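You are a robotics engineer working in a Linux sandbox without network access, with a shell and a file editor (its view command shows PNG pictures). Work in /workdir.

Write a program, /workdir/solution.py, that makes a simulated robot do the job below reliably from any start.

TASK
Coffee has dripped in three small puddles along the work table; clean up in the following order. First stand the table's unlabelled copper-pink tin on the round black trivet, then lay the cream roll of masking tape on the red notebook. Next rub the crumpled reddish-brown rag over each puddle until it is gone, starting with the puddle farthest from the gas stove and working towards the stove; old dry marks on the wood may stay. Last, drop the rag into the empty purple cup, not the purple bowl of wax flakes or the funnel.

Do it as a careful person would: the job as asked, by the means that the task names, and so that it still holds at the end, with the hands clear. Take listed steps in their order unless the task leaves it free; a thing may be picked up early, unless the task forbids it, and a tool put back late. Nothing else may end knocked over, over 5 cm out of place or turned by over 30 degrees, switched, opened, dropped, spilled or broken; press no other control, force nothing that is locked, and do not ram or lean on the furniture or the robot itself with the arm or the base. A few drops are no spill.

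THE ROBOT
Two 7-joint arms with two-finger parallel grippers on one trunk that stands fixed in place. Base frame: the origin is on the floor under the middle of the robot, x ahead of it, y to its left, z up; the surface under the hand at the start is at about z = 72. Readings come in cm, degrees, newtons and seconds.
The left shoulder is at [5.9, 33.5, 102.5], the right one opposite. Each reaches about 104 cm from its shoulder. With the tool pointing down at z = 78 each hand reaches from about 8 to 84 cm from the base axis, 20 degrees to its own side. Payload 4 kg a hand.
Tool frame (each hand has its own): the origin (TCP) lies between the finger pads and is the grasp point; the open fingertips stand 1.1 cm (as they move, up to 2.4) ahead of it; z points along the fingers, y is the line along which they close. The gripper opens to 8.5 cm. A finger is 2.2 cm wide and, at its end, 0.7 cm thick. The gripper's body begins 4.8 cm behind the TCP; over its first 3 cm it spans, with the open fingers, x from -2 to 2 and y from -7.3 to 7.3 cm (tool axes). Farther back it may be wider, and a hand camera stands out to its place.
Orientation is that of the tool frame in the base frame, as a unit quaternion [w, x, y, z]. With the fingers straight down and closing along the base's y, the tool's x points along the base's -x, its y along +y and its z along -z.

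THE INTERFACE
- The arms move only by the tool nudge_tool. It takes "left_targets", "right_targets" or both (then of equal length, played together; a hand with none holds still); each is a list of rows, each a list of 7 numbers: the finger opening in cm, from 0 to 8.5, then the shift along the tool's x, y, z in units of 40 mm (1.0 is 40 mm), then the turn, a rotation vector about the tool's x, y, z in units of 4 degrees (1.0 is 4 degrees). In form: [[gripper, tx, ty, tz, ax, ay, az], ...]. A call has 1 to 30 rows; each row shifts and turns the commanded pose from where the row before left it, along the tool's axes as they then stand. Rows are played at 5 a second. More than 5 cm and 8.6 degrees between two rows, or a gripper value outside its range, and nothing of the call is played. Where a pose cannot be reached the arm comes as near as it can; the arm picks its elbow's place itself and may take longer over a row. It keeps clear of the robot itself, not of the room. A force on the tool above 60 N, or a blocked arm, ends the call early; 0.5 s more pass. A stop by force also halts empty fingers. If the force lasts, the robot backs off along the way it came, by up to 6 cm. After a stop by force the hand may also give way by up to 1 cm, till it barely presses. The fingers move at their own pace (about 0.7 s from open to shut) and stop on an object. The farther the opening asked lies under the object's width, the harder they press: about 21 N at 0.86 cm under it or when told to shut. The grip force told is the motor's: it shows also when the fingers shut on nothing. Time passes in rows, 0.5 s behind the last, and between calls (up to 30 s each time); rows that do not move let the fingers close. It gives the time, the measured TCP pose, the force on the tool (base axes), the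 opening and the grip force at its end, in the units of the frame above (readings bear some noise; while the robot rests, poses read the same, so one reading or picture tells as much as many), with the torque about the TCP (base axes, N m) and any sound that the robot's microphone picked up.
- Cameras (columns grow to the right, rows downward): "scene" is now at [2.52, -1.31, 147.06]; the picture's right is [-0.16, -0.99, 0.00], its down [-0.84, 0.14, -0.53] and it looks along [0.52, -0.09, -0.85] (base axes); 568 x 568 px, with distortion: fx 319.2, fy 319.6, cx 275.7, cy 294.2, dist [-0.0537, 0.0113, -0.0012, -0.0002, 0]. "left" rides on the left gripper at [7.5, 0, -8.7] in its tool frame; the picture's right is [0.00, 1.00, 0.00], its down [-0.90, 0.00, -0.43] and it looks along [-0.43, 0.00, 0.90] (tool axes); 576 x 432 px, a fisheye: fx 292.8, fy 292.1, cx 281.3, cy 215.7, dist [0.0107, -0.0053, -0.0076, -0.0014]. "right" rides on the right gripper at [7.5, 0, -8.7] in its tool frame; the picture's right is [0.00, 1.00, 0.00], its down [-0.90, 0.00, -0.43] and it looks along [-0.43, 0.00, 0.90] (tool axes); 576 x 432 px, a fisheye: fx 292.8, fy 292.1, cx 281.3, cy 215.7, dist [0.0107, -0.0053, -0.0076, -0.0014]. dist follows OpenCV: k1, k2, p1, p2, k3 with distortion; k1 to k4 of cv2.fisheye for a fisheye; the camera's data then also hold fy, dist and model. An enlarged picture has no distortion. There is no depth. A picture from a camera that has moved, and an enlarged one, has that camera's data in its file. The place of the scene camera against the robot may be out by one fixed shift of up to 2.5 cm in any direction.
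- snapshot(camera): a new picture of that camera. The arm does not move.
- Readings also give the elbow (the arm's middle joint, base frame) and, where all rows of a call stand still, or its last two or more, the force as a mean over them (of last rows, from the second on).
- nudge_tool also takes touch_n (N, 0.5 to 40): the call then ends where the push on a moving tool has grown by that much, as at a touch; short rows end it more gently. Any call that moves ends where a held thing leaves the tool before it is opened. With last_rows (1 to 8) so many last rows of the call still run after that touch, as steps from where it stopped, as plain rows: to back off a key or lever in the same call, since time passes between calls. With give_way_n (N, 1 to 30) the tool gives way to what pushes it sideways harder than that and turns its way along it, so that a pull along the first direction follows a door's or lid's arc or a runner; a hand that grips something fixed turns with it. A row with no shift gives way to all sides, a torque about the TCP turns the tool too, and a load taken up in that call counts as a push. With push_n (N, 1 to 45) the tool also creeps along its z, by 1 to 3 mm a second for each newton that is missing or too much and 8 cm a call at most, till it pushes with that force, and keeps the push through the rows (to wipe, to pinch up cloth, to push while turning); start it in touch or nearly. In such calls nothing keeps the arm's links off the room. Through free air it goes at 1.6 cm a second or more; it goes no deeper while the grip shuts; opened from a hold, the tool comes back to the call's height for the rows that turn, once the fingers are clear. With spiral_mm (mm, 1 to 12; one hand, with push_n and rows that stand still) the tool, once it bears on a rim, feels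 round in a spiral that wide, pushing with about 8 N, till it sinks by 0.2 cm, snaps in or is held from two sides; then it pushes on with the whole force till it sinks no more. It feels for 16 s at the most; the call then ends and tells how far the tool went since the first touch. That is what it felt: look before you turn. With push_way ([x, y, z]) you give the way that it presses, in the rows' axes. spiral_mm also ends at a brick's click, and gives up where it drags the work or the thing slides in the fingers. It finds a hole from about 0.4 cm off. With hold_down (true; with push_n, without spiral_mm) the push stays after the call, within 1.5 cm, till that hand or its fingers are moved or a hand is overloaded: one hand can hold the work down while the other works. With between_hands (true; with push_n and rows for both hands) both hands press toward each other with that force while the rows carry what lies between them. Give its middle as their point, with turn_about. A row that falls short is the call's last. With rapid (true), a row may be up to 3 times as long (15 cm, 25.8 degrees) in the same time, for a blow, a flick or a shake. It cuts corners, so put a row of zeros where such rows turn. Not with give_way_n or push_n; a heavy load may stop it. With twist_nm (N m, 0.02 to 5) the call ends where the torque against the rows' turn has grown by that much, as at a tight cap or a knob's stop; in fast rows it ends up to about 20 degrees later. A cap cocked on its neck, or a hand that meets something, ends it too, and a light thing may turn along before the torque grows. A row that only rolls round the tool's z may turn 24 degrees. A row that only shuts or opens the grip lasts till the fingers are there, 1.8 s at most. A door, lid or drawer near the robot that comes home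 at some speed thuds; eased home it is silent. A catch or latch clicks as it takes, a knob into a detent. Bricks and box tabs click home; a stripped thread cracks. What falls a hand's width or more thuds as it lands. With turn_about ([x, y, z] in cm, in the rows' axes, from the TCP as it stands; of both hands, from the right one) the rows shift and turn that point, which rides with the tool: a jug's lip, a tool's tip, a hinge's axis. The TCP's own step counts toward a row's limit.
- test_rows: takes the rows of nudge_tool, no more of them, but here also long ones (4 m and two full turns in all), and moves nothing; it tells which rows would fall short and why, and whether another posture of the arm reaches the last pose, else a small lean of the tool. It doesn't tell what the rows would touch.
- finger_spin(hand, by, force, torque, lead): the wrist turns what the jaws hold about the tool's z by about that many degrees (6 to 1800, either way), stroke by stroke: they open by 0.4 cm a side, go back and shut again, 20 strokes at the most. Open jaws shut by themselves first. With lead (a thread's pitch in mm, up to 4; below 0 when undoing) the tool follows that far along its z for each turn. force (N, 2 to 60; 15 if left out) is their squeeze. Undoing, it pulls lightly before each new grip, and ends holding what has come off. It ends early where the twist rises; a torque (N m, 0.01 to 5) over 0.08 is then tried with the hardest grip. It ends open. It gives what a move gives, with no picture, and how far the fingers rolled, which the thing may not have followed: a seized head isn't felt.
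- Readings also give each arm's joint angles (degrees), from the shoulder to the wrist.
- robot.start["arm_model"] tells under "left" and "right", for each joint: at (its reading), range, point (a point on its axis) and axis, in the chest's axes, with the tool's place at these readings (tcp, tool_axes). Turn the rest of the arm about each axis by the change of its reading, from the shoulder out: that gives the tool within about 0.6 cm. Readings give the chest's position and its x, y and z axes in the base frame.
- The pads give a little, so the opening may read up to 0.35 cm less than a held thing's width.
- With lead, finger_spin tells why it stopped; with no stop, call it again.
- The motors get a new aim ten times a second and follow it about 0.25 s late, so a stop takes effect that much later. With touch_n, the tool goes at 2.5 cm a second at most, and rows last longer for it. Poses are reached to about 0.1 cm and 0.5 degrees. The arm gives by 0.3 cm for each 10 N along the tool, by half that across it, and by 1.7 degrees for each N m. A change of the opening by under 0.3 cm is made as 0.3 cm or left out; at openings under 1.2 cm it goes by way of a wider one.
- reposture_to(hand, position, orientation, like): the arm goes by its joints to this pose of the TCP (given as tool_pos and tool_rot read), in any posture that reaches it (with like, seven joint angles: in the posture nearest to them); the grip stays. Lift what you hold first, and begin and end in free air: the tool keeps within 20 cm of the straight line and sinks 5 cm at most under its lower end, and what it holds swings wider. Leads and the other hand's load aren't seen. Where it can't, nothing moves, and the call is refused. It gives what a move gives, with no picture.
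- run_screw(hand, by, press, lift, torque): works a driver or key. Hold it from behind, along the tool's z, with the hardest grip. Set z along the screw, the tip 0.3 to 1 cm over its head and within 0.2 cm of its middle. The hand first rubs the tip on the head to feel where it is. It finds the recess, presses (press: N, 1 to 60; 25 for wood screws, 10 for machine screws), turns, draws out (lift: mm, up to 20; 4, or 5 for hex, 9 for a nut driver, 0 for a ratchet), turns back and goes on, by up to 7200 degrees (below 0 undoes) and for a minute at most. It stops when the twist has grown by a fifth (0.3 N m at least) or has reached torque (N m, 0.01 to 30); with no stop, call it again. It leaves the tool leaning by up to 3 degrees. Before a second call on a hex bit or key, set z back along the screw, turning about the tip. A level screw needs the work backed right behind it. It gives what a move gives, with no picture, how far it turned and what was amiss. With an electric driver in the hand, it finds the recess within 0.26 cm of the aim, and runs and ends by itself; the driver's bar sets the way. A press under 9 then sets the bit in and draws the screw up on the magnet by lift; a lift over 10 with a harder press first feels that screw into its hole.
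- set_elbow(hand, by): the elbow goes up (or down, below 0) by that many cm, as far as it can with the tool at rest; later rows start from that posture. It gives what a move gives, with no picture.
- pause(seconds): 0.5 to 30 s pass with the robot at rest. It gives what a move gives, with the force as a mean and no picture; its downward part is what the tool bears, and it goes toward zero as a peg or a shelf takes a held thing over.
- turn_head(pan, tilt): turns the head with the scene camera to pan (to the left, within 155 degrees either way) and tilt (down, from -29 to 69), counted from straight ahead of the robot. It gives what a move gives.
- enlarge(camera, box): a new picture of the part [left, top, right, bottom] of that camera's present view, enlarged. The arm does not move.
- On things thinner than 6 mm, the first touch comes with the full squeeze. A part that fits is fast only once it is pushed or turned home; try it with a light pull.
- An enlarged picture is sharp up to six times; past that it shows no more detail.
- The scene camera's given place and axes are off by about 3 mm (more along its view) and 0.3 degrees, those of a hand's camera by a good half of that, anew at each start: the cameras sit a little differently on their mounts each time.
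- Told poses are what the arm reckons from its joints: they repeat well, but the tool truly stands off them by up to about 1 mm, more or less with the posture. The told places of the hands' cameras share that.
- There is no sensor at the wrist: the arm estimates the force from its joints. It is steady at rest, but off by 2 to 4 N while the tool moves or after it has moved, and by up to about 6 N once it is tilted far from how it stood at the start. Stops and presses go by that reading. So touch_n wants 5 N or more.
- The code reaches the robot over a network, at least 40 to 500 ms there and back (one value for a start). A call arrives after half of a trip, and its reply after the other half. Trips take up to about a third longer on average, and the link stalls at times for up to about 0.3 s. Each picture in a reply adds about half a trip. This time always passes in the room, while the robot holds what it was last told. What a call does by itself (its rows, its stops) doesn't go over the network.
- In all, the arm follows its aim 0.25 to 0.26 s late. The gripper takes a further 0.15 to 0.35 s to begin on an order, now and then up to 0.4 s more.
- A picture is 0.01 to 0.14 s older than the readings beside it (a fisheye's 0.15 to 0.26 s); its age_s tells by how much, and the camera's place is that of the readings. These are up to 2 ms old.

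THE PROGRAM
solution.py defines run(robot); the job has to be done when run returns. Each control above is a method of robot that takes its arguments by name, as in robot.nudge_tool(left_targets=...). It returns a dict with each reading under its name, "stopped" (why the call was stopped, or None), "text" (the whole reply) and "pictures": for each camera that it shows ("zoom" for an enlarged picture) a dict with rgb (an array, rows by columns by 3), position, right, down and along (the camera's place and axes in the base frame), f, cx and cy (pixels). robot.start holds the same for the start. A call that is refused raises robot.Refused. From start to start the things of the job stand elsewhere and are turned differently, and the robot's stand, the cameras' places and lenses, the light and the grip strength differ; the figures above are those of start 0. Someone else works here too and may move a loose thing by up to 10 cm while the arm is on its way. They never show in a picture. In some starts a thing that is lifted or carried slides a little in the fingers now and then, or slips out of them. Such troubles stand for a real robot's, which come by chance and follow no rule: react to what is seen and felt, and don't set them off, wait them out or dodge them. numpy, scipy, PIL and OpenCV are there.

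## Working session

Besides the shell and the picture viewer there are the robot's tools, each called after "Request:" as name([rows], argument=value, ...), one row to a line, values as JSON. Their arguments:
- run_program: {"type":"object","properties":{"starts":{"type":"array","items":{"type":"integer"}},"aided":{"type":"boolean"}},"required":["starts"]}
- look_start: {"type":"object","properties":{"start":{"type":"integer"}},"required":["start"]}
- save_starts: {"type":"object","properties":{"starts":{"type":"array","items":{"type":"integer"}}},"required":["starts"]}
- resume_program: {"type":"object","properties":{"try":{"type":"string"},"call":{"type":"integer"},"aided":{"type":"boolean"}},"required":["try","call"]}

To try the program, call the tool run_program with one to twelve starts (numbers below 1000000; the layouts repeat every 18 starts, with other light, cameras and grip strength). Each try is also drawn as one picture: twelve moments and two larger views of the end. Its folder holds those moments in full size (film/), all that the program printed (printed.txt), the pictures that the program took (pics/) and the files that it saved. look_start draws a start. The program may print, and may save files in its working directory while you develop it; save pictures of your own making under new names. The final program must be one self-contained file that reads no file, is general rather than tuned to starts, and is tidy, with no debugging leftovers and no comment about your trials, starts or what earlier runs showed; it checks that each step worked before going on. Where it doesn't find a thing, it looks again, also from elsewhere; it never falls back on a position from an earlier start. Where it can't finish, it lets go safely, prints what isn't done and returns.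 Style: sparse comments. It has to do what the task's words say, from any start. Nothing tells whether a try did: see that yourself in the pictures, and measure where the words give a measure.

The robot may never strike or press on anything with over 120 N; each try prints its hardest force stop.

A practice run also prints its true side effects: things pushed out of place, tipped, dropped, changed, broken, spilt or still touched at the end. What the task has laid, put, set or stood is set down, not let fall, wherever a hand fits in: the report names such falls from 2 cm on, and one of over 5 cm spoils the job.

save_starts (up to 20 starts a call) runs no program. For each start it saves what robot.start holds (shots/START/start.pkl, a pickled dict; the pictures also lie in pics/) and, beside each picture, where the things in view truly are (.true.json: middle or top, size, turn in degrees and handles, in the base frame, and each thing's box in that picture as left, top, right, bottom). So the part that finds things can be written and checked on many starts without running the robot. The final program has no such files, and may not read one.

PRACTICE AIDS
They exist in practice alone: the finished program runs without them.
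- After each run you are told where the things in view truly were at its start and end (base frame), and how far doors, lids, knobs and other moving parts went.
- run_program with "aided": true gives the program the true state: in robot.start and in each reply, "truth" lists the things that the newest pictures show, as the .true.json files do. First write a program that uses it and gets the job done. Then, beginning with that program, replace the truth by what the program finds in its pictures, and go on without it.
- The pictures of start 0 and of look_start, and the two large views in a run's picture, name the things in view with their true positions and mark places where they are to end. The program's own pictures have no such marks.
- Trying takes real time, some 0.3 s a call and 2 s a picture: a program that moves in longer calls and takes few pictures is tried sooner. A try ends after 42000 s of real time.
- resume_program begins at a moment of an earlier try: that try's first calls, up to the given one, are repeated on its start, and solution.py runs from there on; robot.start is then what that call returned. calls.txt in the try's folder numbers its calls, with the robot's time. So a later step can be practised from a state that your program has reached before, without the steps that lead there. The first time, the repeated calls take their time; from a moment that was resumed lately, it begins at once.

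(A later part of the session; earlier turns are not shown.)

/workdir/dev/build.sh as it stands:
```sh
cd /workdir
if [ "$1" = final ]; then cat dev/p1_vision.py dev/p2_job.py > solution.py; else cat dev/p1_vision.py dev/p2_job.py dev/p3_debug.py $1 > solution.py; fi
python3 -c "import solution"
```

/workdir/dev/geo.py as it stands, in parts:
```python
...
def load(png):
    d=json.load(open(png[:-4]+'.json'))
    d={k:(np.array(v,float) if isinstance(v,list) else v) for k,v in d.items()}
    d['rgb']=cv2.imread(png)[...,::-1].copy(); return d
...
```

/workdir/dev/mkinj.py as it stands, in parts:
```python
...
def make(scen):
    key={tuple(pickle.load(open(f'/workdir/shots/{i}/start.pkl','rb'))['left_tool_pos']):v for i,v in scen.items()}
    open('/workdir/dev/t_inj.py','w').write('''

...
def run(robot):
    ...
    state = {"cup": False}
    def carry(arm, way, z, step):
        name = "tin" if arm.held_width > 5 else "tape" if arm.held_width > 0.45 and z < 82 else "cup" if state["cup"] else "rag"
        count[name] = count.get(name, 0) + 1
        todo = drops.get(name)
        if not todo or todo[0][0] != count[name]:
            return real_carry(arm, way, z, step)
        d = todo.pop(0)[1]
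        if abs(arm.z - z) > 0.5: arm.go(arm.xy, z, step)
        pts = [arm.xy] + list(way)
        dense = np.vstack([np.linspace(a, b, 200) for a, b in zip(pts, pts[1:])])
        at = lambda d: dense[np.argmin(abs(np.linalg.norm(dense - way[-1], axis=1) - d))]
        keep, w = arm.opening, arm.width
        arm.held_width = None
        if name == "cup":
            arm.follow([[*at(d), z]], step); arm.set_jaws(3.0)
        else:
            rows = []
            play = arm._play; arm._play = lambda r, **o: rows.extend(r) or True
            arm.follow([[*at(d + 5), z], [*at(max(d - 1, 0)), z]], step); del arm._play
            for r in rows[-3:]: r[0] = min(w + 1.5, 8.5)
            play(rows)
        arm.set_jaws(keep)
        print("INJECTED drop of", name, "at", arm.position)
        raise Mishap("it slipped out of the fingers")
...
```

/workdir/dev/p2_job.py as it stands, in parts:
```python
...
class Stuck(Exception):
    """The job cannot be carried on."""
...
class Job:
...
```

```bash
cd /workdir && head -c 3000 runs/016_start0/detail.txt; echo; grep -n "INJ" runs/016_start*/printed.txt; cat dev/t_inj.py | head -5; python3 - <<'E'
import json,glob
f=sorted(glob.glob('/workdir/shots/0/pics/*scene*.true.json'))
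d=json.load(open(f[0]))
for t in (d if isinstance(d,list) else d.get('things',d)): print(t.get('name'), t.get('centre',t.get('top')), t.get('size'))
E
```

```text
   #0 see tin [39.  -1.8] score 0.93 true [38.0, -3.0, 74.7] err 1.56
   #0 see tin [38.2 -3. ] score 0.88 true [38.0, -3.0, 74.7] err 0.20
   #0 see tin [38.1 -2.8] score 0.87 true [38.0, -3.0, 74.7] err 0.22
   #0 see trivet [ 34.5 -39.2] score 0.82 true [33.6, -41.2, 73.8] err 2.19
   #0 see trivet [ 33.6 -40.7] score 0.98 true [33.6, -41.2, 73.8] err 0.50
   #0 see trivet [51.4 78.7] score 0.47 true [33.6, -41.2, 73.8] err 121.22
   #0 see tape [39.  21.1] score 0.95 true [38.0, 20.0, 72.9] err 1.49
   #0 see tape [38.1 19.9] score 0.63 true [38.0, 20.0, 72.9] err 0.14
   #0 see tape [38.1 20.3] score 0.96 true [38.0, 20.0, 72.9] err 0.29
   #0 see notebook [69.3  2.2] score 0.85 true [68.8, 1.0, 72.3] err 1.28
   #0 see notebook [68.7  0.8] score 0.88 true [68.8, 1.0, 72.3] err 0.21
   #0 see notebook [68.5  1.2] score 0.87 true [68.8, 1.0, 72.3] err 0.39
   #0 see rag [55.6 15.8] score 1.00 true [55.0, 15.1, 72.8] err 0.94
   #0 see rag [55.1 14.3] score 1.00 true [55.0, 15.1, 72.8] err 0.80
   #0 see rag [55.1 15.1] score 1.00 true [55.0, 15.1, 72.8] err 0.11
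   #0 see cup [54.3 31.5] score 0.91 true [53.6, 30.9, 74.8] err 0.92
   #0 see cup [53.6 30.1] score 0.82 true [53.6, 30.9, 74.8] err 0.80
   #0 see cup [53.6 30.8] score 0.96 true [53.6, 30.9, 74.8] err 0.10
#1 t=5.8 l [43.96, 35.97, 100.02] F[0.9, 2.0, -1.5] w=8.53 g=0.0 q=[-53, 28, -72, 99, 28, 73, 154] REST  
#2 t=9.1 r [43.96, -40.03, 100.01] F[0.2, 1.9, -0.7] w=8.53 g=0.1 q=[-60, 46, -94, 98, 46, 87, 141] REST  
#3 t=11.8 r [38.94, -1.75, 90.88] F[-0.7, -0.4, -0.9] w=8.53 g=0.1 q=[4, 48, -70, 95, 47, 72, 94]   
#4 t=12.8 r [38.95, -1.87, 86.0] F[-0.2, -0.3, 0.1] w=8.53 g=0.0 q=[5, 51, -66, 99, 51, 65, 92]   
   #5 see tin [38.1 -3. ] score 0.95 true [38.0, -3.0, 74.7] err 0.10
   #5 see trivet [ 36.5 -39.8] score 0.05 true [33.6, -41.2, 73.8] err 3.18
#6 t=14.2 r [38.11, -2.96, 80.0] F[0.1, -0.1, 0.1] w=8.53 g=0.1 q=[5, 56, -63, 103, 56, 60, 88]   
#7 t=17.1 r [38.15, -2.94, 75.88] F[-0.9, -0.3, 0.4] w=8.53 g=0.0 q=[7, 60, -58, 104, 61, 55, 85] {'touch_n': 6}  
#8 t=18.5 r [38.14, -2.93, 75.88] F[-1.1, -0.3, 0.8] w=6.7 g=20.7 q=[7, 60, -58, 104, 61, 55, 85]   
#9 t=19.5 r [38.09, -2.96, 79.86] F[0.2, -0.7, -1.9] w=6.7 g=20.3 q=[5, 56, -62, 103, 56, 59, 88]   
#10 t=22.1 r [36.02, -19.87, 79.9] F[-0.3, 1.3, -1.0] w=8.21 g=0.0 q=[-20, 50, -66, 124, 60, 52, 95]   
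#11 t=24.0 r [36.02, -19.86, 79.9] F[-0.5, 1.5, -2.0] w=5.62 g=0.0 q=[-20, 50, -66, 124, 60, 52, 95]   ['heard: thud, thud, thud']
#12 t=25.6 r [36.02, -19.86, 79.9] F[-0.2, 1.0, -0.9] w=8.5 g=0.0 q=[-20, 50, -66, 124, 60, 52, 95]   
#13 t=26.6 r [35.99, -19.85, 83.96] F[-1.3, -0.8, -2.7] w=8.5 g=0.0 q=[-24, 46, -72, 122, 53, 56, 100]   
#14 t=27.8 r [36.04, -19.84, 88.04] F[-0.8, 0.3, -1.6] w=8.5 g=0.1 q=[-27, 41, -78, 120, 48, 60, 103]   
#15 t=29.8 r [44.05, -39.95, 100.05] F[-0.5, 0.7, -2.0] w=8.5 g=0.0 q=[-61, 45, -93, 98, 45, 86, 143]   
#16 t=30.7 r [44.04, -39.97, 100.04] F[-0.1, 1.1, -1.5] w=8.5 g=0.0 q=[-60, 46
runs/016_start0/printed.txt:2:INJECTED drop of tin at [ 36.02 -19.86  79.9 ]
runs/016_start14/printed.txt:1:INJECTED drop of tin at [ 45.68 -35.93  79.79]
runs/016_start14/printed.txt:4:INJECTED drop of tape at [65.74 -4.14 77.71]
runs/016_start14/printed.txt:7:INJECTED drop of rag at [48.43 -5.   86.96]
runs/016_start14/printed.txt:10:INJECTED drop of cup at [62.51 34.4  90.94]
runs/016_start2/printed.txt:1:INJECTED drop of tin at [ 42.63 -39.57  79.64]
runs/016_start2/printed.txt:3:INJECTED drop of tin at [ 42.61 -43.08  79.83]
runs/016_start2/printed.txt:6:INJECTED drop of tape at [46.52  8.72 77.68]
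runs/016_start2/printed.txt:9:INJECTED drop of rag at [40.18 22.98 86.96]
runs/016_start2/printed.txt:12:INJECTED drop of cup at [48.36 24.18 91.1 ]


_SCEN = {(49.27, 22.96, 104.68): {'drop': {'tin': [(1, 22)], 'tape': [(1, 18)], 'rag': [(1, 8)], 'cup': [(1, 4.5)]}}, (52.04, 15.54, 100.97): {'stove': 1, 'drop': {'tin': [(1, 9.5)], 'tape': [(1, 9)], 'rag': [(5, 6)], 'cup': [(1, 7)]}}, (51.82, 16.23, 100.5): {'stove': 1, 'off': {'tin': (9, 4), 'trivet': (9, -4), 'tape': (-4, 9), 'notebook': (-8, -6), 'rag': (-10, 0), 'cup': (-10, 0)}}, (47.38, 26.64, 103.53): {'stove': 1, 'off': {'tin': (-10, 0), 'trivet': (-7, -7), 'tape': (10, 0), 'notebook': (-3, 9), 'rag': (7, -7), 'cup': (0, -10)}, 'drop': {'cup': [(3, 3.5)]}}, (47.98, 25.51, 102.52): {'stove': 1, 'drop': {'tin': [(1, 11), (2, 7.5)], 'tape': [(1, 25)], 'rag': [(9, 3)], 'cup': [(1, 5.5)]}}, (49.85, 21.63, 99.38): {'stove': 1, 'off': {'tin': None, 'trivet': None, 'tape': None, 'notebook': None, 'rag': None, 'cup': None}}}
_run2 = run
def run(robot):
empty tin [38.0, -3.0, 74.7] [6.5, 6.5, 5.3]
trivet [33.6, -41.2, 73.8] [12.2, 12.2]
masking tape roll [38.0, 20.0, 72.9] [8.1, 8.0, 1.8]
notebook [68.8, 1.0, 72.3] [16.5, 20.5, 0.6]
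rag [55.0, 15.1, 72.8] None
plastic cup [53.6, 30.9, 74.8] [10.0, 9.8, 5.6]
tin lid [38.0, -3.0, 76.9] [6.7, 6.7, 1.2]
fresh tissue [62.9, -25.0, 72.1] None
spoon [64.0, -13.5, 72.9] [18.9, 3.9, 1.8]
strip of masking tape [41.9, 21.3, 72.9] [3.2, 1.8, 0.0]
tin lid [79.5, -25.0, 76.9] [6.7, 6.7, 1.2]
notebook cover [68.8, 1.0, 72.6] None
crumpled tissue [65.5, 37.4, 72.9] None
empty tin [79.5, -25.0, 74.7] [6.5, 6.5, 5.3]
scale power button [75.7, 21.7, 74.4] None
scale tare button [76.0, 20.0, 74.4] None
```

```bash
cd /workdir && python3 - <<'E'
import re
s=open('dev/mkinj.py').read()
if 'only_tin' not in s:
    s=s.replace('''    def carry(arm, way, z, step):
''','''    if sc.get("only_tin"):
        def stop(job): raise Stuck("practice ends here")
        Job.lay_tape = stop
    def carry(arm, way, z, step):
        step = sc.get("step", step)
''')
    open('dev/mkinj.py','w').write(s)
import sys; sys.path.insert(0,'dev')
import importlib, mkinj
sc={}
for k,i in enumerate([0,1,3,4,6,7]):
    sc[i]=dict(only_tin=1,step=2.0,drop=dict(tin=[(1,22 if k%2==0 else 19)]))
    sc[i+18]=dict(only_tin=1,step=1.0,drop=dict(tin=[(1,22 if k%2==0 else 19)]))
mkinj.make(sc)
E
bash dev/build.sh dev/t_inj.py; ls shots | sort -n | tr '\n' ' '
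```

```text
0 1 2 3 4 5 6 7 8 9 10 11 12 13 14 15 16 17 18 19 20 21 22 23 24 25 26 27 28 29 30 31 32 33 34 35 36 37 38 39 40 41 42 43 44 45 46 47 48 49 50 51 52 53 54 55 56 57 
```

Request:
run_program(starts=[0,1,3,4,6,7,18,19,21,22,24,25], aided=true)

```text
start 0: the program ran to its end; ended at 56 s after 37 calls; force stops 0; side effects: none; picture: runs/017_start0/film.png
truly, at the start (base frame, cm): empty tin middle [38.0, -3.0, 74.7], turned -90.0 degrees; trivet top [33.6, -41.2, 73.8], turned -164.0 degrees; masking tape roll middle [38.0, 20.0, 72.9], turned -90.0 degrees; notebook middle [68.8, 1.0, 72.3], turned -76.0 degrees; rag middle [55.0, 15.1, 72.8], its own corners [[50.5, 18.7, 72.5], [51.6, 11.7, 72.0], [59.0, 11.6, 72.5], [59.1, 18.4, 72.6]], 62% lying open; plastic cup middle [53.6, 30.9, 74.8], turned 169.0 degrees; tin lid middle [38.0, -3.0, 76.9], turned -90.0 degrees; fresh tissue middle [62.9, -25.0, 72.1], its own corners [[58.1, -19.5, 72.1], [57.0, -29.4, 72.0], [67.3, -30.5, 72.0], [68.2, -20.6, 72.0]], 100% lying open; spoon middle [64.0, -13.5, 72.9], turned 6.0 degrees; strip of masking tape middle [41.9, 21.3, 72.9], turned 108.0 degrees; tin lid middle [79.5, -25.0, 76.9], turned -50.0 degrees; notebook cover middle [68.8, 1.0, 72.6], turned to -0.0 degrees (shut 0.0, open 178.0); crumpled tissue middle [65.5, 37.4, 72.9], its own corners [[62.8, 41.0, 72.6], [63.4, 34.7, 72.0], [68.2, 34.4, 72.0], [67.6, 39.9, 72.1]], 61% lying open; empty tin middle [79.5, -25.0, 74.7], turned -50.0 degrees; scale power button middle [75.7, 21.7, 74.4], slid to -0.0 (shut 0.0, open 0.1); scale tare button middle [76.0, 20.0, 74.4], slid to -0.0 (shut 0.0, open 0.1)
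truly, at the end (base frame, cm): empty tin middle [33.8, -41.1, 76.5], turned -130.0 degrees; trivet top [33.6, -41.2, 73.8], turned -164.0 degrees; masking tape roll middle [38.0, 20.0, 72.9], turned -90.0 degrees; notebook middle [68.8, 1.0, 72.3], turned -76.0 degrees; rag middle [55.0, 15.1, 72.8], its own corners [[50.5, 18.7, 72.5], [51.6, 11.7, 72.0], [59.0, 11.6, 72.5], [59.1, 18.4, 72.6]], 62% lying open; plastic cup middle [53.6, 30.9, 74.8], turned 169.0 degrees; tin lid middle [33.8, -41.1, 78.7], turned -130.0 degrees; trivet middle [33.6, -41.2, 72.9], turned -164.0 degrees; strip of masking tape middle [41.9, 21.3, 72.9], turned 108.0 degrees; crumpled tissue middle [65.5, 37.4, 72.9], its own corners [[62.8, 41.0, 72.6], [63.4, 34.7, 72.0], [68.2, 34.4, 72.0], [67.6, 39.9, 72.1]], 61% lying open; tape label middle [53.0, -60.2, 72.2], turned -99.0 degrees; tape label middle [56.2, -60.2, 72.3], turned -86.0 degrees; fresh tissue middle [62.9, -25.0, 72.1], its own corners [[58.1, -19.5, 72.1], [57.0, -29.4, 72.0], [67.3, -30.5, 72.0], [68.2, -20.6, 72.0]], 100% lying open; tape label middle [59.4, -60.2, 72.2], turned -79.0 degrees; tongs middle [71.5, -52.5, 73.5], turned 4.0 degrees; lighter middle [74.4, 41.8, 72.6], turned -60.0 degrees
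truly, parts that move: notebook cover turns from 0 (shut) to 178 (open) degrees: -0 at the start, -0 to -0 on the way, -0 at the end; scale power button slides from 0 (shut) to 1 (open) mm: -0 at the start, -0 to -0 on the way, -0 at the end; scale tare button slides from 0 (shut) to 1 (open) mm: -0 at the start, -0 to -0 on the way, -0 at the end; lighter button slides from 0 (shut) to 4 (open) mm: -0 at the start, -0 to -0 on the way, -0 at the end
INJECTED drop of tin at [ 36.06 -19.72  79.73]
Going for the tin again, as it slipped out of the fingers.
Done: tin on the trivet
Stopped, as practice ends here. Not done: tape on the notebook, puddles wiped, rag in the cup, last check

start 1: the program ran to its end; ended at 194 s after 122 calls; force stops 0; side effects: empty rose tipped; picture: runs/017_start1/film.png
truly, at the start (base frame, cm): empty tin middle [33.0, -3.0, 74.7], turned -90.0 degrees; trivet top [32.3, -24.5, 73.8], turned -152.0 degrees; masking tape roll middle [33.0, 20.0, 72.9], turned -90.0 degrees; notebook middle [63.8, 1.0, 72.3], turned -76.0 degrees; rag middle [50.0, 15.1, 72.8], its own corners [[45.5, 18.7, 72.5], [46.6, 11.7, 72.0], [54.0, 11.6, 72.5], [54.1, 18.4, 72.6]], 62% lying open; plastic cup middle [48.7, 37.0, 74.8], turned -64.0 degrees; strip of masking tape middle [36.9, 21.3, 72.9], turned 108.0 degrees; tin lid middle [33.0, -3.0, 76.9], turned -90.0 degrees; crumpled tissue middle [60.5, 37.4, 72.9], its own corners [[57.8, 41.0, 72.6], [58.4, 34.7, 72.0], [63.2, 34.4, 72.0], [62.6, 39.9, 72.1]], 61% lying open; scale power button middle [70.7, 21.7, 74.4], slid to -0.0 (shut 0.0, open 0.1); scale tare button middle [71.0, 20.0, 74.4], slid to -0.0 (shut 0.0, open 0.1); scale light button middle [71.2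, 18.3, 74.4], slid to -0.0 (shut 0.0, open 0.1); lighter middle [69.4, 41.8, 72.6], turned -60.0 degrees; wooden stick middle [78.4, 30.3, 76.5], turned -108.0 degrees; trivet middle [32.3, -24.5, 72.9], turned -152.0 degrees; paper tissue middle [66.5, 6.3, 72.0], its own corners [[59.3, 7.6, 72.0], [64.7, -0.8, 72.0], [73.7, 4.9, 72.0], [68.3, 13.3, 72.0]], 100% lying open
truly, at the end (base frame, cm): empty tin middle [32.4, -4.7, 75.3], turned -7.0 degrees; trivet top [32.3, -24.5, 73.8], turned -152.0 degrees; masking tape roll middle [33.0, 20.0, 72.9], turned -90.0 degrees; notebook middle [63.8, 1.0, 72.3], turned -76.0 degrees; rag middle [50.0, 15.1, 72.8], its own corners [[45.5, 18.7, 72.5], [46.6, 11.7, 72.0], [54.0, 11.6, 72.5], [54.1, 18.4, 72.6]], 62% lying open; plastic cup middle [48.7, 37.0, 74.8], turned -64.0 degrees; strip of masking tape middle [36.9, 21.3, 72.9], turned 108.0 degrees; crumpled tissue middle [60.5, 37.4, 72.9], its own corners [[57.8, 41.0, 72.6], [58.4, 34.7, 72.0], [63.2, 34.4, 72.0], [62.6, 39.9, 72.1]], 61% lying open; trivet middle [32.3, -24.5, 72.9], turned -152.0 degrees; fresh tissue middle [57.9, -25.0, 72.1], its own corners [[53.1, -19.5, 72.1], [52.0, -29.4, 72.0], [62.3, -30.5, 72.0], [63.2, -20.6, 72.0]], 100% lying open; tape label middle [48.0, -60.2, 72.2], turned -99.0 degrees; tape label middle [51.2, -60.2, 72.3], turned -86.0 degrees; tape label middle [54.4, -60.2, 72.2], turned -79.0 degrees; tongs middle [66.5, -52.5, 73.5], turned 4.0 degrees; lighter middle [69.4, 41.8, 72.6], turned -60.0 degrees; lighter button middle [71.7, 39.0, 72.6], slid to -0.0 (shut 0.0, open 0.4)
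truly, parts that move: scale power button slides from 0 (shut) to 1 (open) mm: -0 at the start, -0 to -0 on the way, -0 at the end; scale tare button slides from 0 (shut) to 1 (open) mm: -0 at the start, -0 to -0 on the way, -0 at the end; scale light button slides from 0 (shut) to 1 (open) mm: -0 at the start, -0 to -0 on the way, -0 at the end; notebook cover turns from 0 (shut) to 178 (open) degrees: -0 at the start, -0 to -0 on the way, -0 at the end; lighter button slides from 0 (shut) to 4 (open) mm: -0 at the start, -0 to -0 on the way, -0 at the end
INJECTED drop of tin at [32.93 -5.81 79.94]
Going for the tin again, as it slipped out of the fingers.
Going for the tin again, as the grip missed it.
Going for the tin again, as the grip missed it.
Going for the tin again, as the grip missed it.
Going for the tin again, as the grip missed it.
Going for the tin again, as the grip missed it.
Going for the tin again, as the grip missed it.
Going for the tin again, as the grip missed it.
Going for the tin again, as the grip missed it.
Going for the tin again, as the grip missed it.
Stopped, as too many attempts with the tin went wrong. Not done: tin on the trivet, tape on the notebook, puddles wiped, rag in the cup, last check

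start 3: the program ran to its end; ended at 57 s after 39 calls; force stops 0; side effects: none; picture: runs/017_start3/film.png
truly, at the start (base frame, cm): empty tin middle [33.0, -13.0, 74.7], turned -90.0 degrees; trivet top [32.2, -39.4, 73.8], turned -119.0 degrees; masking tape roll middle [33.0, 10.0, 72.9], turned -90.0 degrees; notebook middle [63.8, -9.0, 72.3], turned -76.0 degrees; rag middle [50.0, 5.1, 72.8], its own corners [[45.5, 8.7, 72.5], [46.6, 1.7, 72.0], [54.0, 1.6, 72.5], [54.0, 8.4, 72.6]], 62% lying open; plastic cup middle [48.6, 34.0, 74.8], turned 168.0 degrees; tin lid middle [33.0, -13.0, 76.9], turned -90.0 degrees; crumpled tissue middle [60.5, 27.4, 72.9], its own corners [[57.8, 31.0, 72.6], [58.4, 24.7, 72.0], [63.2, 24.4, 72.0], [62.6, 29.9, 72.1]], 61% lying open; strip of masking tape middle [36.9, 11.3, 72.9], turned 108.0 degrees; scale power button middle [70.7, 11.7, 74.4], slid to -0.0 (shut 0.0, open 0.1); scale tare button middle [71.0, 10.0, 74.4], slid to -0.0 (shut 0.0, open 0.1); scale light button middle [71.2, 8.3, 74.4], slid to -0.0 (shut 0.0, open 0.1); wooden stick middle [78.4, 20.3, 76.5], turned -108.0 degrees; kitchen scale middle [76.9, 13.9, 74.1], turned -83.0 degrees; lighter middle [69.4, 31.8, 72.6], turned -60.0 degrees; paper tissue middle [66.5, -3.7, 72.0], its own corners [[59.3, -2.4, 72.0], [64.7, -10.8, 72.0], [73.7, -5.1, 72.0], [68.3, 3.3, 72.0]], 100% lying open
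truly, at the end (base frame, cm): empty tin middle [32.4, -39.2, 76.5], turned 154.0 degrees; trivet top [32.2, -39.4, 73.8], turned -119.0 degrees; masking tape roll middle [33.0, 10.0, 72.9], turned -90.0 degrees; notebook middle [63.8, -9.0, 72.3], turned -76.0 degrees; rag middle [50.0, 5.1, 72.8], its own corners [[45.5, 8.7, 72.5], [46.6, 1.7, 72.0], [54.0, 1.6, 72.5], [54.0, 8.4, 72.6]], 62% lying open; plastic cup middle [48.6, 34.0, 74.8], turned 168.0 degrees; tin lid middle [32.4, -39.2, 78.7], turned 154.0 degrees; trivet middle [32.2, -39.4, 72.9], turned -119.0 degrees; fresh tissue middle [57.9, -35.0, 72.1], its own corners [[53.0, -29.5, 72.1], [52.0, -39.4, 72.0], [62.3, -40.5, 72.0], [63.2, -30.6, 72.0]], 100% lying open; crumpled tissue middle [60.5, 27.4, 72.9], its own corners [[57.8, 31.0, 72.6], [58.4, 24.7, 72.0], [63.2, 24.4, 72.0], [62.6, 29.9, 72.1]], 61% lying open; spoon middle [59.0, -23.5, 72.9], turned 6.0 degrees; strip of masking tape middle [36.9, 11.3, 72.9], turned 108.0 degrees; lighter middle [69.4, 31.8, 72.6], turned -60.0 degrees; tin lid middle [74.5, -35.0, 76.9], turned -50.0 degrees; tin lid middle [70.5, 39.6, 72.6], turned -90.0 degrees; probe thermometer middle [75.1, 48.0, 72.8], turned 22.0 degrees
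truly, parts that move: scale power button slides from 0 (shut) to 1 (open) mm: -0 at the start, -0 to -0 on the way, -0 at the end; scale tare button slides from 0 (shut) to 1 (open) mm: -0 at the start, -0 to -0 on the way, -0 at the end; scale light button slides from 0 (shut) to 1 (open) mm: -0 at the start, -0 to -0 on the way, -0 at the end; notebook cover turns from 0 (shut) to 178 (open) degrees: -0 at the start, -0 to -0 on the way, -0 at the end
INJECTED drop of tin at [ 32.88 -17.74  79.81]
Going for the tin again, as it slipped out of the fingers.
Done: tin on the trivet
Stopped, as practice ends here. Not done: tape on the notebook, puddles wiped, rag in the cup, last check

start 4: the program ran to its end; ended at 227 s after 124 calls; force stops 0; side effects: empty rose tipped; picture: runs/017_start4/film.png
truly, at the start (base frame, cm): empty tin middle [38.0, -13.0, 74.7], turned -90.0 degrees; trivet top [40.2, -36.4, 73.8], turned -133.0 degrees; masking tape roll middle [38.0, 10.0, 72.9], turned -90.0 degrees; notebook middle [68.8, -9.0, 72.3], turned -76.0 degrees; rag middle [55.0, 5.1, 72.8], its own corners [[50.5, 8.7, 72.5], [51.6, 1.7, 72.0], [59.0, 1.6, 72.5], [59.0, 8.4, 72.6]], 62% lying open; plastic cup middle [56.6, 40.2, 74.8], turned 56.0 degrees; tin lid middle [38.0, -13.0, 76.9], turned -90.0 degrees; strip of masking tape middle [41.9, 11.3, 72.9], turned 108.0 degrees; trivet middle [40.2, -36.4, 72.9], turned -133.0 degrees; spoon middle [64.0, -23.5, 72.9], turned 6.0 degrees; fresh tissue middle [62.9, -35.0, 72.1], its own corners [[58.0, -29.5, 72.1], [57.0, -39.4, 72.0], [67.3, -40.5, 72.0], [68.2, -30.6, 72.0]], 100% lying open; crumpled tissue middle [65.5, 27.4, 72.9], its own corners [[62.8, 31.0, 72.6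], [63.4, 24.7, 72.0], [68.2, 24.4, 72.0], [67.6, 29.9, 72.1]], 61% lying open; notebook cover middle [68.8, -9.0, 72.6], turned to -0.0 degrees (shut 0.0, open 178.0); tin lid middle [79.5, -35.0, 76.9], turned -50.0 degrees
truly, at the end (base frame, cm): empty tin middle [56.7, -17.6, 75.3], turned -1.0 degrees; trivet top [40.2, -36.4, 73.8], turned -133.0 degrees; masking tape roll middle [38.0, 10.0, 72.9], turned -90.0 degrees; notebook middle [68.8, -9.0, 72.3], turned -76.0 degrees; rag middle [55.0, 5.1, 72.8], its own corners [[50.5, 8.7, 72.5], [51.6, 1.7, 72.0], [59.0, 1.6, 72.5], [59.0, 8.4, 72.6]], 62% lying open; plastic cup middle [56.6, 40.2, 74.8], turned 56.0 degrees; trivet middle [40.2, -36.4, 72.9], turned -133.0 degrees; fresh tissue middle [62.9, -35.0, 72.1], its own corners [[58.0, -29.5, 72.1], [57.0, -39.4, 72.0], [67.3, -40.5, 72.0], [68.2, -30.6, 72.0]], 100% lying open; tin lid middle [56.7, -19.9, 75.3], turned -1.0 degrees; crumpled tissue middle [65.5, 27.4, 72.9], its own corners [[62.8, 31.0, 72.6], [63.4, 24.7, 72.0], [68.2, 24.4, 72.0], [67.6, 29.9, 72.1]], 61% lying open; strip of masking tape middle [41.9, 11.3, 72.9], turned 108.0 degrees; spoon middle [64.0, -23.5, 72.9], turned 6.0 degrees; lighter middle [74.4, 31.8, 72.6], turned -60.0 degrees; tin lid middle [75.5, 39.6, 72.6], turned -90.0 degrees; tape label middle [53.0, -70.2, 72.2], turned -99.0 degrees; tin lid middle [79.5, -35.0, 76.9], turned -50.0 degrees
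truly, parts that move: notebook cover turns from 0 (shut) to 178 (open) degrees: -0 at the start, -0 to -0 on the way, -0 at the end
INJECTED drop of tin at [ 38.42 -18.38  79.8 ]
Going for the tin again, as it slipped out of the fingers.
Going for the tin again, as the grip missed it.
Going for the tin again, as the grip missed it.
Going for the tin again, as the grip missed it.
Going for the tin again, as the grip missed it.
Going for the tin again, as the grip missed it.
Going for the tin again, as the grip missed it.
Going for the tin again, as the grip missed it.
Going for the tin again, as the grip missed it.
Going for the tin again, as the grip missed it.
Stopped, as too many attempts with the tin went wrong. Not done: tin on the trivet, tape on the notebook, puddles wiped, rag in the cup, last check

start 6: the program ran to its end; ended at 56 s after 37 calls; force stops 0; side effects: none; picture: runs/017_start6/film.png
truly, at the start (base frame, cm): empty tin middle [38.0, -13.0, 74.7], turned -90.0 degrees; trivet top [39.7, -39.6, 73.8], turned -156.0 degrees; masking tape roll middle [38.0, 10.0, 72.9], turned -90.0 degrees; notebook middle [68.8, -9.0, 72.3], turned -76.0 degrees; rag middle [55.0, 5.1, 72.8], its own corners [[50.5, 8.7, 72.5], [51.6, 1.7, 72.0], [59.0, 1.6, 72.5], [59.0, 8.4, 72.6]], 62% lying open; plastic cup middle [54.5, 29.2, 74.8], turned -39.0 degrees; tin lid middle [38.0, -13.0, 76.9], turned -90.0 degrees; trivet middle [39.7, -39.6, 72.9], turned -156.0 degrees; spoon middle [64.0, -23.5, 72.9], turned 6.0 degrees; fresh tissue middle [62.9, -35.0, 72.1], its own corners [[58.0, -29.5, 72.1], [57.0, -39.4, 72.0], [67.3, -40.5, 72.0], [68.2, -30.6, 72.0]], 100% lying open; strip of masking tape middle [41.9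, 11.3, 72.9], turned 108.0 degrees; notebook cover middle [68.8, -9.0, 72.6], turned to -0.0 degrees (shut 0.0, open 178.0); tin lid middle [79.5, -35.0, 76.9], turned -50.0 degrees; paper tissue middle [71.5, -3.7, 72.0], its own corners [[64.3, -2.4, 72.0], [69.7, -10.8, 72.0], [78.7, -5.1, 72.0], [73.3, 3.3, 72.0]], 100% lying open; crumpled tissue middle [65.5, 27.4, 72.9], its own corners [[62.8, 31.0, 72.6], [63.4, 24.7, 72.0], [68.2, 24.4, 72.0], [67.6, 29.9, 72.1]], 61% lying open; empty tin middle [79.5, -35.0, 74.7], turned -50.0 degrees
truly, at the end (base frame, cm): empty tin middle [39.4, -39.5, 76.5], turned -154.0 degrees; trivet top [39.7, -39.6, 73.8], turned -156.0 degrees; masking tape roll middle [38.0, 10.0, 72.9], turned -90.0 degrees; notebook middle [68.8, -9.0, 72.3], turned -76.0 degrees; rag middle [55.0, 5.1, 72.8], its own corners [[50.5, 8.7, 72.5], [51.6, 1.7, 72.0], [59.0, 1.6, 72.5], [59.0, 8.4, 72.6]], 62% lying open; plastic cup middle [54.5, 29.2, 74.8], turned -39.0 degrees; tin lid middle [39.4, -39.5, 78.7], turned -154.0 degrees; trivet middle [39.7, -39.6, 72.9], turned -156.0 degrees; fresh tissue middle [62.9, -35.0, 72.1], its own corners [[58.0, -29.5, 72.1], [57.0, -39.4, 72.0], [67.3, -40.5, 72.0], [68.2, -30.6, 72.0]], 100% lying open; crumpled tissue middle [65.5, 27.4, 72.9], its own corners [[62.8, 31.0, 72.6], [63.4, 24.7, 72.0], [68.2, 24.4, 72.0], [67.6, 29.9, 72.1]], 61% lying open; strip of masking tape middle [41.9, 11.3, 72.9], turned 108.0 degrees; spoon middle [64.0, -23.5, 72.9], turned 6.0 degrees; lighter middle [74.4, 31.8, 72.6], turned -60.0 degrees; tape label middle [53.0, -70.2, 72.2], turned -99.0 degrees; tin lid middle [75.5, 39.6, 72.6], turned -90.0 degrees; tin lid middle [79.5, -35.0, 76.9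], turned -50.0 degrees
truly, parts that move: notebook cover turns from 0 (shut) to 178 (open) degrees: -0 at the start, -0 to -0 on the way, -0 at the end
INJECTED drop of tin at [ 38.46 -18.19  79.82]
Going for the tin again, as it slipped out of the fingers.
Done: tin on the trivet
Stopped, as practice ends here. Not done: tape on the notebook, puddles wiped, rag in the cup, last check

start 7: the program ran to its end; ended at 181 s after 122 calls; force stops 0; side effects: empty rose tipped; picture: runs/017_start7/film.png
truly, at the start (base frame, cm): empty tin middle [38.0, -8.0, 74.7], turned -90.0 degrees; trivet top [39.8, -33.2, 73.8], turned -154.0 degrees; masking tape roll middle [38.0, 15.0, 72.9], turned -90.0 degrees; notebook middle [68.8, -4.0, 72.3], turned -76.0 degrees; rag middle [55.0, 10.1, 72.8], its own corners [[50.5, 13.7, 72.5], [51.6, 6.7, 72.0], [59.0, 6.6, 72.5], [59.1, 13.4, 72.6]], 62% lying open; plastic cup middle [54.2, 32.0, 74.8], turned -136.0 degrees; tin lid middle [38.0, -8.0, 76.9], turned -90.0 degrees; trivet middle [39.8, -33.2, 72.9], turned -154.0 degrees; strip of masking tape middle [41.9, 16.3, 72.9], turned 108.0 degrees; fresh tissue middle [62.9, -30.0, 72.1], its own corners [[58.1, -24.5, 72.1], [57.0, -34.4, 72.0], [67.3, -35.5, 72.0], [68.2, -25.6, 72.0]], 100% lying open; spoon middle [64.0, -18.5, 72.9], turned 6.0 degrees; crumpled tissue middle [65.5, 32.4, 72.9], its own corners [[62.8, 36.0, 72.6], [63.4, 29.7, 72.0], [68.2, 29.4, 72.0], [67.6, 34.9, 72.1]], 61% lying open; notebook cover middle [68.8, -4.0, 72.6], turned to -0.0 degrees (shut 0.0, open 178.0); tin lid middle [79.5, -30.0, 76.9], turned -50.0 degrees; scale power button middle [75.7, 16.7, 74.4], slid to -0.0 (shut 0.0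, open 0.1); scale tare button middle [76.0, 15.0, 74.4], slid to -0.0 (shut 0.0, open 0.1)
truly, at the end (base frame, cm): empty tin middle [39.3, -16.7, 75.3], turned -173.0 degrees; trivet top [39.8, -33.2, 73.8], turned -154.0 degrees; masking tape roll middle [38.0, 15.0, 72.9], turned -90.0 degrees; notebook middle [68.8, -4.0, 72.3], turned -76.0 degrees; rag middle [55.0, 10.1, 72.8], its own corners [[50.5, 13.7, 72.5], [51.6, 6.7, 72.0], [59.0, 6.6, 72.5], [59.1, 13.4, 72.6]], 62% lying open; plastic cup middle [54.2, 32.0, 74.8], turned -136.0 degrees; trivet middle [39.8, -33.2, 72.9], turned -154.0 degrees; tin lid middle [39.3, -18.9, 75.3], turned -173.0 degrees; strip of masking tape middle [41.9, 16.3, 72.9], turned 108.0 degrees; crumpled tissue middle [65.5, 32.4, 72.9], its own corners [[62.8, 36.0, 72.6], [63.4, 29.7, 72.0], [68.2, 29.4, 72.0], [67.6, 34.9, 72.1]], 61% lying open; fresh tissue middle [62.9, -30.0, 72.1], its own corners [[58.1, -24.5, 72.1], [57.0, -34.4, 72.0], [67.3, -35.5, 72.0], [68.2, -25.6, 72.0]], 100% lying open; tape label middle [53.0, -65.2, 72.2], turned -99.0 degrees; tape label middle [56.2, -65.2, 72.3], turned -86.0 degrees; tape label middle [59.4, -65.2, 72.2], turned -79.0 degrees; lighter middle [74.4, 36.8, 72.6], turned -60.0 degrees; tongs middle [71.5, -57.5, 73.5], turned 4.0 degrees
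truly, parts that move: notebook cover turns from 0 (shut) to 178 (open) degrees: -0 at the start, -0 to -0 on the way, -0 at the end; scale power button slides from 0 (shut) to 1 (open) mm: -0 at the start, -0 to -0 on the way, -0 at the end; scale tare button slides from 0 (shut) to 1 (open) mm: -0 at the start, -0 to -0 on the way, -0 at the end
INJECTED drop of tin at [ 38.55 -14.9   79.82]
Going for the tin again, as it slipped out of the fingers.
Going for the tin again, as the grip missed it.
Going for the tin again, as the grip missed it.
Going for the tin again, as the grip missed it.
Going for the tin again, as the grip missed it.
Going for the tin again, as the grip missed it.
Going for the tin again, as the grip missed it.
Going for the tin again, as the grip missed it.
Going for the tin again, as the grip missed it.
Going for the tin again, as the grip missed it.
Stopped, as too many attempts with the tin went wrong. Not done: tin on the trivet, tape on the notebook, puddles wiped, rag in the cup, last check

start 18: the program ran to its end; ended at 64 s after 37 calls; force stops 0; side effects: none; picture: runs/017_start18/film.png
truly, at the start (base frame, cm): empty tin middle [38.0, -3.0, 74.7], turned -90.0 degrees; trivet top [33.6, -41.2, 73.8], turned -164.0 degrees; masking tape roll middle [38.0, 20.0, 72.9], turned -90.0 degrees; notebook middle [68.8, 1.0, 72.3], turned -75.0 degrees; rag middle [55.0, 15.1, 72.8], its own corners [[50.5, 18.7, 72.5], [51.6, 11.7, 72.0], [59.0, 11.6, 72.5], [59.0, 18.4, 72.6]], 62% lying open; plastic cup middle [53.6, 30.9, 74.8], turned 169.0 degrees; crumpled tissue middle [65.5, 37.4, 72.9], its own corners [[62.8, 41.0, 72.6], [63.4, 34.7, 72.0], [68.2, 34.4, 72.0], [67.6, 39.9, 72.1]], 61%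 lying open; tin lid middle [38.0, -3.0, 76.9], turned -90.0 degrees; lighter middle [74.4, 41.8, 72.6], turned -60.0 degrees; scale power button middle [75.7, 21.7, 74.4], slid to -0.0 (shut 0.0, open 0.1); scale tare button middle [76.0, 20.0, 74.4], slid to -0.0 (shut 0.0, open 0.1); scale light button middle [76.2, 18.3, 74.4], slid to -0.0 (shut 0.0, open 0.1); wooden stick middle [83.4, 30.3, 76.5], turned -108.0 degrees; tin lid middle [75.4, 49.6, 72.6], turned -90.0 degrees; fresh tissue middle [62.9, -25.0, 72.1], its own corners [[58.1, -19.5, 72.1], [57.0, -29.4, 72.0], [67.3, -30.5, 72.0], [68.2, -20.5, 72.0]], 100% lying open; wooden stick middle [83.6, 37.8, 76.5], turned -148.0 degrees
truly, at the end (base frame, cm): empty tin middle [33.6, -41.3, 76.5], turned -90.0 degrees; trivet top [33.6, -41.2, 73.8], turned -164.0 degrees; masking tape roll middle [38.0, 20.0, 72.9], turned -90.0 degrees; notebook middle [68.8, 1.0, 72.3], turned -75.0 degrees; rag middle [55.0, 15.1, 72.8], its own corners [[50.5, 18.7, 72.5], [51.6, 11.7, 72.0], [59.0, 11.6, 72.5], [59.0, 18.4, 72.6]], 62% lying open; plastic cup middle [53.6, 30.9, 74.8], turned 169.0 degrees; tin lid middle [33.6, -41.3, 78.7], turned -90.0 degrees; trivet middle [33.6, -41.2, 72.9], turned -164.0 degrees; strip of masking tape middle [41.9, 21.3, 72.9], turned 108.0 degrees; crumpled tissue middle [65.5, 37.4, 72.9], its own corners [[62.8, 41.0, 72.6], [63.4, 34.7, 72.0], [68.2, 34.4, 72.0], [67.6, 39.9, 72.1]], 61% lying open; tape label middle [53.0, -60.2, 72.2], turned -99.0 degrees; tape label middle [56.2, -60.2, 72.3], turned -86.0 degrees; fresh tissue middle [62.9, -25.0, 72.1], its own corners [[58.1, -19.5, 72.1], [57.0, -29.4, 72.0], [67.3, -30.5, 72.0], [68.2, -20.5, 72.0]],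 100% lying open; tape label middle [59.4, -60.2, 72.2], turned -79.0 degrees; tongs middle [71.5, -52.5, 73.5], turned 4.0 degrees; lighter middle [74.4, 41.8, 72.6], turned -60.0 degrees
truly, parts that move: scale power button slides from 0 (shut) to 1 (open) mm: -0 at the start, -0 to -0 on the way, -0 at the end; scale tare button slides from 0 (shut) to 1 (open) mm: -0 at the start, -0 to -0 on the way, -0 at the end; scale light button slides from 0 (shut) to 1 (open) mm: -0 at the start, -0 to -0 on the way, -0 at the end; notebook cover turns from 0 (shut) to 178 (open) degrees: -0 at the start, -0 to -0 on the way, -0 at the end; lighter button slides from 0 (shut) to 4 (open) mm: -0 at the start, -0 to -0 on the way, -0 at the end
INJECTED drop of tin at [ 35.88 -20.38  79.91]
Going for the tin again, as it slipped out of the fingers.
Done: tin on the trivet
Stopped, as practice ends here. Not done: tape on the notebook, puddles wiped, rag in the cup, last check

start 19: the program ran to its end; ended at 76 s after 37 calls; force stops 0; side effects: none; picture: runs/017_start19/film.png
truly, at the start (base frame, cm): empty tin middle [33.0, -3.0, 74.7], turned -90.0 degrees; trivet top [32.3, -24.5, 73.8], turned -152.0 degrees; masking tape roll middle [33.0, 20.0, 72.9], turned -90.0 degrees; notebook middle [63.8, 1.0, 72.3], turned -76.0 degrees; rag middle [50.0, 15.1, 72.8], its own corners [[45.5, 18.7, 72.5], [46.6, 11.7, 72.0], [54.0, 11.6, 72.5], [54.1, 18.4, 72.6]], 62% lying open; plastic cup middle [48.7, 37.0, 74.8], turned -64.0 degrees; crumpled tissue middle [60.5, 37.4, 72.9], its own corners [[57.8, 41.0, 72.6], [58.4, 34.7, 72.0], [63.2, 34.4, 72.0], [62.6, 39.9, 72.1]], 61% lying open; tin lid middle [33.0, -3.0, 76.9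], turned -90.0 degrees; lighter middle [69.4, 41.8, 72.6], turned -60.0 degrees; strip of masking tape middle [36.9, 21.3, 72.9], turned 108.0 degrees; trivet middle [32.3, -24.5, 72.9], turned -152.0 degrees; tin lid middle [70.5, 49.6, 72.6], turned -90.0 degrees; spoon middle [59.0, -13.5, 72.9], turned 6.0 degrees; fresh tissue middle [57.9, -25.0, 72.1], its own corners [[53.1, -19.5, 72.1], [52.0, -29.4, 72.0], [62.3, -30.5, 72.0], [63.2, -20.6, 72.0]], 100% lying open; wooden stick middle [78.6, 37.8, 76.5], turned -148.0 degrees; probe thermometer middle [75.1, 58.0, 72.8], turned 22.0 degrees
truly, at the end (base frame, cm): empty tin middle [32.3, -24.4, 76.5], turned -90.0 degrees; trivet top [32.3, -24.5, 73.8], turned -152.0 degrees; masking tape roll middle [33.0, 20.0, 72.9], turned -90.0 degrees; notebook middle [63.8, 1.0, 72.3], turned -76.0 degrees; rag middle [50.0, 15.1, 72.8], its own corners [[45.5, 18.7, 72.5], [46.6, 11.7, 72.0], [54.0, 11.6, 72.5], [54.1, 18.4, 72.6]], 62% lying open; plastic cup middle [48.7, 37.0, 74.8], turned -64.0 degrees; tin lid middle [32.3, -24.4, 78.7], turned -90.0 degrees; strip of masking tape middle [36.9, 21.3, 72.9], turned 108.0 degrees; crumpled tissue middle [60.5, 37.4, 72.9], its own corners [[57.8, 41.0, 72.6], [58.4, 34.7, 72.0], [63.2, 34.4, 72.0], [62.6, 39.9, 72.1]], 61% lying open; trivet middle [32.3, -24.5, 72.9], turned -152.0 degrees; fresh tissue middle [57.9, -25.0, 72.1], its own corners [[53.1, -19.5, 72.1], [52.0, -29.4, 72.0], [62.3, -30.5, 72.0], [63.2, -20.6, 72.0]], 100% lying open; tape label middle [48.0, -60.2, 72.2], turned -99.0 degrees; tape label middle [51.2, -60.2, 72.3], turned -86.0 degrees; tape label middle [54.4, -60.2, 72.2], turned -79.0 degrees; tongs middle [66.5, -52.5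, 73.5], turned 4.0 degrees; lighter middle [69.4, 41.8, 72.6], turned -60.0 degrees
truly, parts that move: scale power button slides from 0 (shut) to 1 (open) mm: -0 at the start, -0 to -0 on the way, -0 at the end; scale tare button slides from 0 (shut) to 1 (open) mm: -0 at the start, -0 to -0 on the way, -0 at the end; notebook cover turns from 0 (shut) to 178 (open) degrees: -0 at the start, -0 to -0 on the way, -0 at the end; lighter button slides from 0 (shut) to 4 (open) mm: -0 at the start, -0 to -0 on the way, -0 at the end
INJECTED drop of tin at [32.81 -6.19 79.9 ]
Going for the tin again, as it slipped out of the fingers.
Done: tin on the trivet
Stopped, as practice ends here. Not done: tape on the notebook, puddles wiped, rag in the cup, last check

start 21: the program ran to its end; ended at 60 s after 39 calls; force stops 0; side effects: none; picture: runs/017_start21/film.png
truly, at the start (base frame, cm): empty tin middle [33.0, -13.0, 74.7], turned -90.0 degrees; trivet top [32.2, -39.4, 73.8], turned -119.0 degrees; masking tape roll middle [33.0, 10.0, 72.9], turned -90.0 degrees; notebook middle [63.8, -9.0, 72.3], turned -76.0 degrees; rag middle [50.0, 5.1, 72.8], its own corners [[45.5, 8.7, 72.5], [46.6, 1.7, 72.0], [54.0, 1.6, 72.5], [54.0, 8.4, 72.6]], 62% lying open; plastic cup middle [48.6, 34.0, 74.8], turned 168.0 degrees; tin lid middle [33.0, -13.0, 76.9], turned -90.0 degrees; spoon middle [59.0, -23.5, 72.9], turned 6.0 degrees; fresh tissue middle [57.9, -35.0, 72.1], its own corners [[53.0, -29.5, 72.1], [52.0, -39.4, 72.0], [62.3, -40.5, 72.0], [63.2, -30.6, 72.0]], 100% lying open; crumpled tissue middle [60.5, 27.4, 72.9], its own corners [[57.8, 31.0, 72.6], [58.4, 24.7, 72.0], [63.2, 24.4, 72.0], [62.6, 29.9, 72.1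]], 61% lying open; trivet middle [32.2, -39.4, 72.9], turned -119.0 degrees; notebook cover middle [63.8, -9.0, 72.6], turned to -0.0 degrees (shut 0.0, open 178.0); tin lid middle [74.5, -35.0, 76.9], turned -50.0 degrees; strip of masking tape middle [36.9, 11.3, 72.9], turned 108.0 degrees; empty tin middle [74.5, -35.0, 74.7], turned -50.0 degrees; tin lid middle [79.5, -26.5, 76.9], turned -90.0 degrees
truly, at the end (base frame, cm): empty tin middle [32.4, -39.5, 76.5], turned -122.0 degrees; trivet top [32.2, -39.4, 73.8], turned -119.0 degrees; masking tape roll middle [33.0, 10.0, 72.9], turned -90.0 degrees; notebook middle [63.8, -9.0, 72.3], turned -76.0 degrees; rag middle [50.0, 5.1, 72.8], its own corners [[45.5, 8.7, 72.5], [46.6, 1.7, 72.0], [54.0, 1.6, 72.5], [54.0, 8.4, 72.6]], 62% lying open; plastic cup middle [48.6, 34.0, 74.8], turned 168.0 degrees; tin lid middle [32.4, -39.5, 78.7], turned -122.0 degrees; trivet middle [32.2, -39.4, 72.9], turned -119.0 degrees; fresh tissue middle [57.9, -35.0, 72.1], its own corners [[53.0, -29.5, 72.1], [52.0, -39.4, 72.0], [62.3, -40.5, 72.0], [63.2, -30.6, 72.0]], 100% lying open; crumpled tissue middle [60.5, 27.4, 72.9], its own corners [[57.8, 31.0, 72.6], [58.4, 24.7, 72.0], [63.2, 24.4, 72.0], [62.6, 29.9, 72.1]], 61% lying open; spoon middle [59.0, -23.5, 72.9], turned 6.0 degrees; strip of masking tape middle [36.9, 11.3, 72.9], turned 108.0 degrees; lighter middle [69.4, 31.8, 72.6], turned -60.0 degrees; tin lid middle [74.5, -35.0, 76.9], turned -50.0 degrees; tin lid middle [70.5, 39.6, 72.6], turned -90.0 degrees; probe thermometer middle [75.1, 48.0, 72.8], turned 22.0 degrees
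truly, parts that move: notebook cover turns from 0 (shut) to 178 (open) degrees: -0 at the start, -0 to -0 on the way, -0 at the end
INJECTED drop of tin at [ 32.73 -17.67  79.83]
Going for the tin again, as it slipped out of the fingers.
Done: tin on the trivet
Stopped, as practice ends here. Not done: tape on the notebook, puddles wiped, rag in the cup, last check

start 22: the program ran to its end; ended at 55 s after 39 calls; force stops 0; side effects: none; picture: runs/017_start22/film.png
truly, at the start (base frame, cm): empty tin middle [38.0, -13.0, 74.7], turned -90.0 degrees; trivet top [40.2, -36.4, 73.8], turned -133.0 degrees; masking tape roll middle [38.0, 10.0, 72.9], turned -90.0 degrees; notebook middle [68.8, -9.0, 72.3], turned -76.0 degrees; rag middle [55.0, 5.1, 72.8], its own corners [[50.5, 8.7, 72.5], [51.6, 1.7, 72.0], [59.0, 1.6, 72.5], [59.0, 8.4, 72.6]], 62% lying open; plastic cup middle [56.6, 40.2, 74.8], turned 56.0 degrees; tin lid middle [38.0, -13.0, 76.9], turned -90.0 degrees; strip of masking tape middle [41.9, 11.3, 72.9], turned 108.0 degrees; crumpled tissue middle [65.5, 27.4, 72.9], its own corners [[62.8, 31.0, 72.6], [63.4, 24.7, 72.0], [68.2, 24.4, 72.0], [67.6, 29.9, 72.1]], 61% lying open; spoon middle [64.0, -23.5, 72.9], turned 6.0 degrees; notebook cover middle [68.8, -9.0, 72.6], turned to -0.0 degrees (shut 0.0, open 178.0); scale power button middle [75.7, 11.7, 74.4], slid to -0.0 (shut 0.0, open 0.1); trivet middle [40.2, -36.4, 72.9], turned -133.0 degrees; scale tare button middle [76.0, 10.0, 74.4], slid to -0.0 (shut 0.0, open 0.1); fresh tissue middle [62.9, -35.0, 72.1], its own corners [[58.0, -29.5, 72.1], [57.0, -39.4, 72.0], [67.3, -40.5, 72.0], [68.2, -30.6, 72.0]], 100% lying open; scale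 light button middle [76.2, 8.3, 74.4], slid to -0.0 (shut 0.0, open 0.1)
truly, at the end (base frame, cm): empty tin middle [40.1, -36.6, 76.5], turned -90.0 degrees; trivet top [40.2, -36.4, 73.8], turned -133.0 degrees; masking tape roll middle [38.0, 10.0, 72.9], turned -90.0 degrees; notebook middle [68.8, -9.0, 72.3], turned -76.0 degrees; rag middle [55.0, 5.1, 72.8], its own corners [[50.5, 8.7, 72.5], [51.6, 1.7, 72.0], [59.0, 1.6, 72.5], [59.0, 8.4, 72.6]], 62% lying open; plastic cup middle [56.6, 40.2, 74.8], turned 56.0 degrees; tin lid middle [40.1, -36.6, 78.7], turned -90.0 degrees; trivet middle [40.2, -36.4, 72.9], turned -133.0 degrees; fresh tissue middle [62.9, -35.0, 72.1], its own corners [[58.0, -29.5, 72.1], [57.0, -39.4, 72.0], [67.3, -40.5, 72.0], [68.2, -30.6, 72.0]], 100% lying open; crumpled tissue middle [65.5, 27.4, 72.9], its own corners [[62.8, 31.0, 72.6], [63.4, 24.7, 72.0], [68.2, 24.4, 72.0], [67.6, 29.9, 72.1]], 61% lying open; strip of masking tape middle [41.9, 11.3, 72.9], turned 108.0 degrees; spoon middle [64.0, -23.5, 72.9], turned 6.0 degrees; lighter middle [74.4, 31.8, 72.6], turned -60.0 degrees; tin lid middle [75.5, 39.6, 72.6], turned -90.0 degrees; tape label middle [53.0, -70.2, 72.2], turned -99.0 degrees; tin lid middle [79.5, -35.0, 76.9], turned -50.0 degrees
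truly, parts that move: notebook cover turns from 0 (shut) to 178 (open) degrees: -0 at the start, -0 to -0 on the way, -0 at the end; scale power button slides from 0 (shut) to 1 (open) mm: -0 at the start, -0 to -0 on the way, -0 at the end; scale tare button slides from 0 (shut) to 1 (open) mm: -0 at the start, -0 to -0 on the way, -0 at the end; scale light button slides from 0 (shut) to 1 (open) mm: -0 at the start, -0 to -0 on the way, -0 at the end
INJECTED drop of tin at [ 38.4  -18.59  79.89]
Going for the tin again, as it slipped out of the fingers.
Done: tin on the trivet
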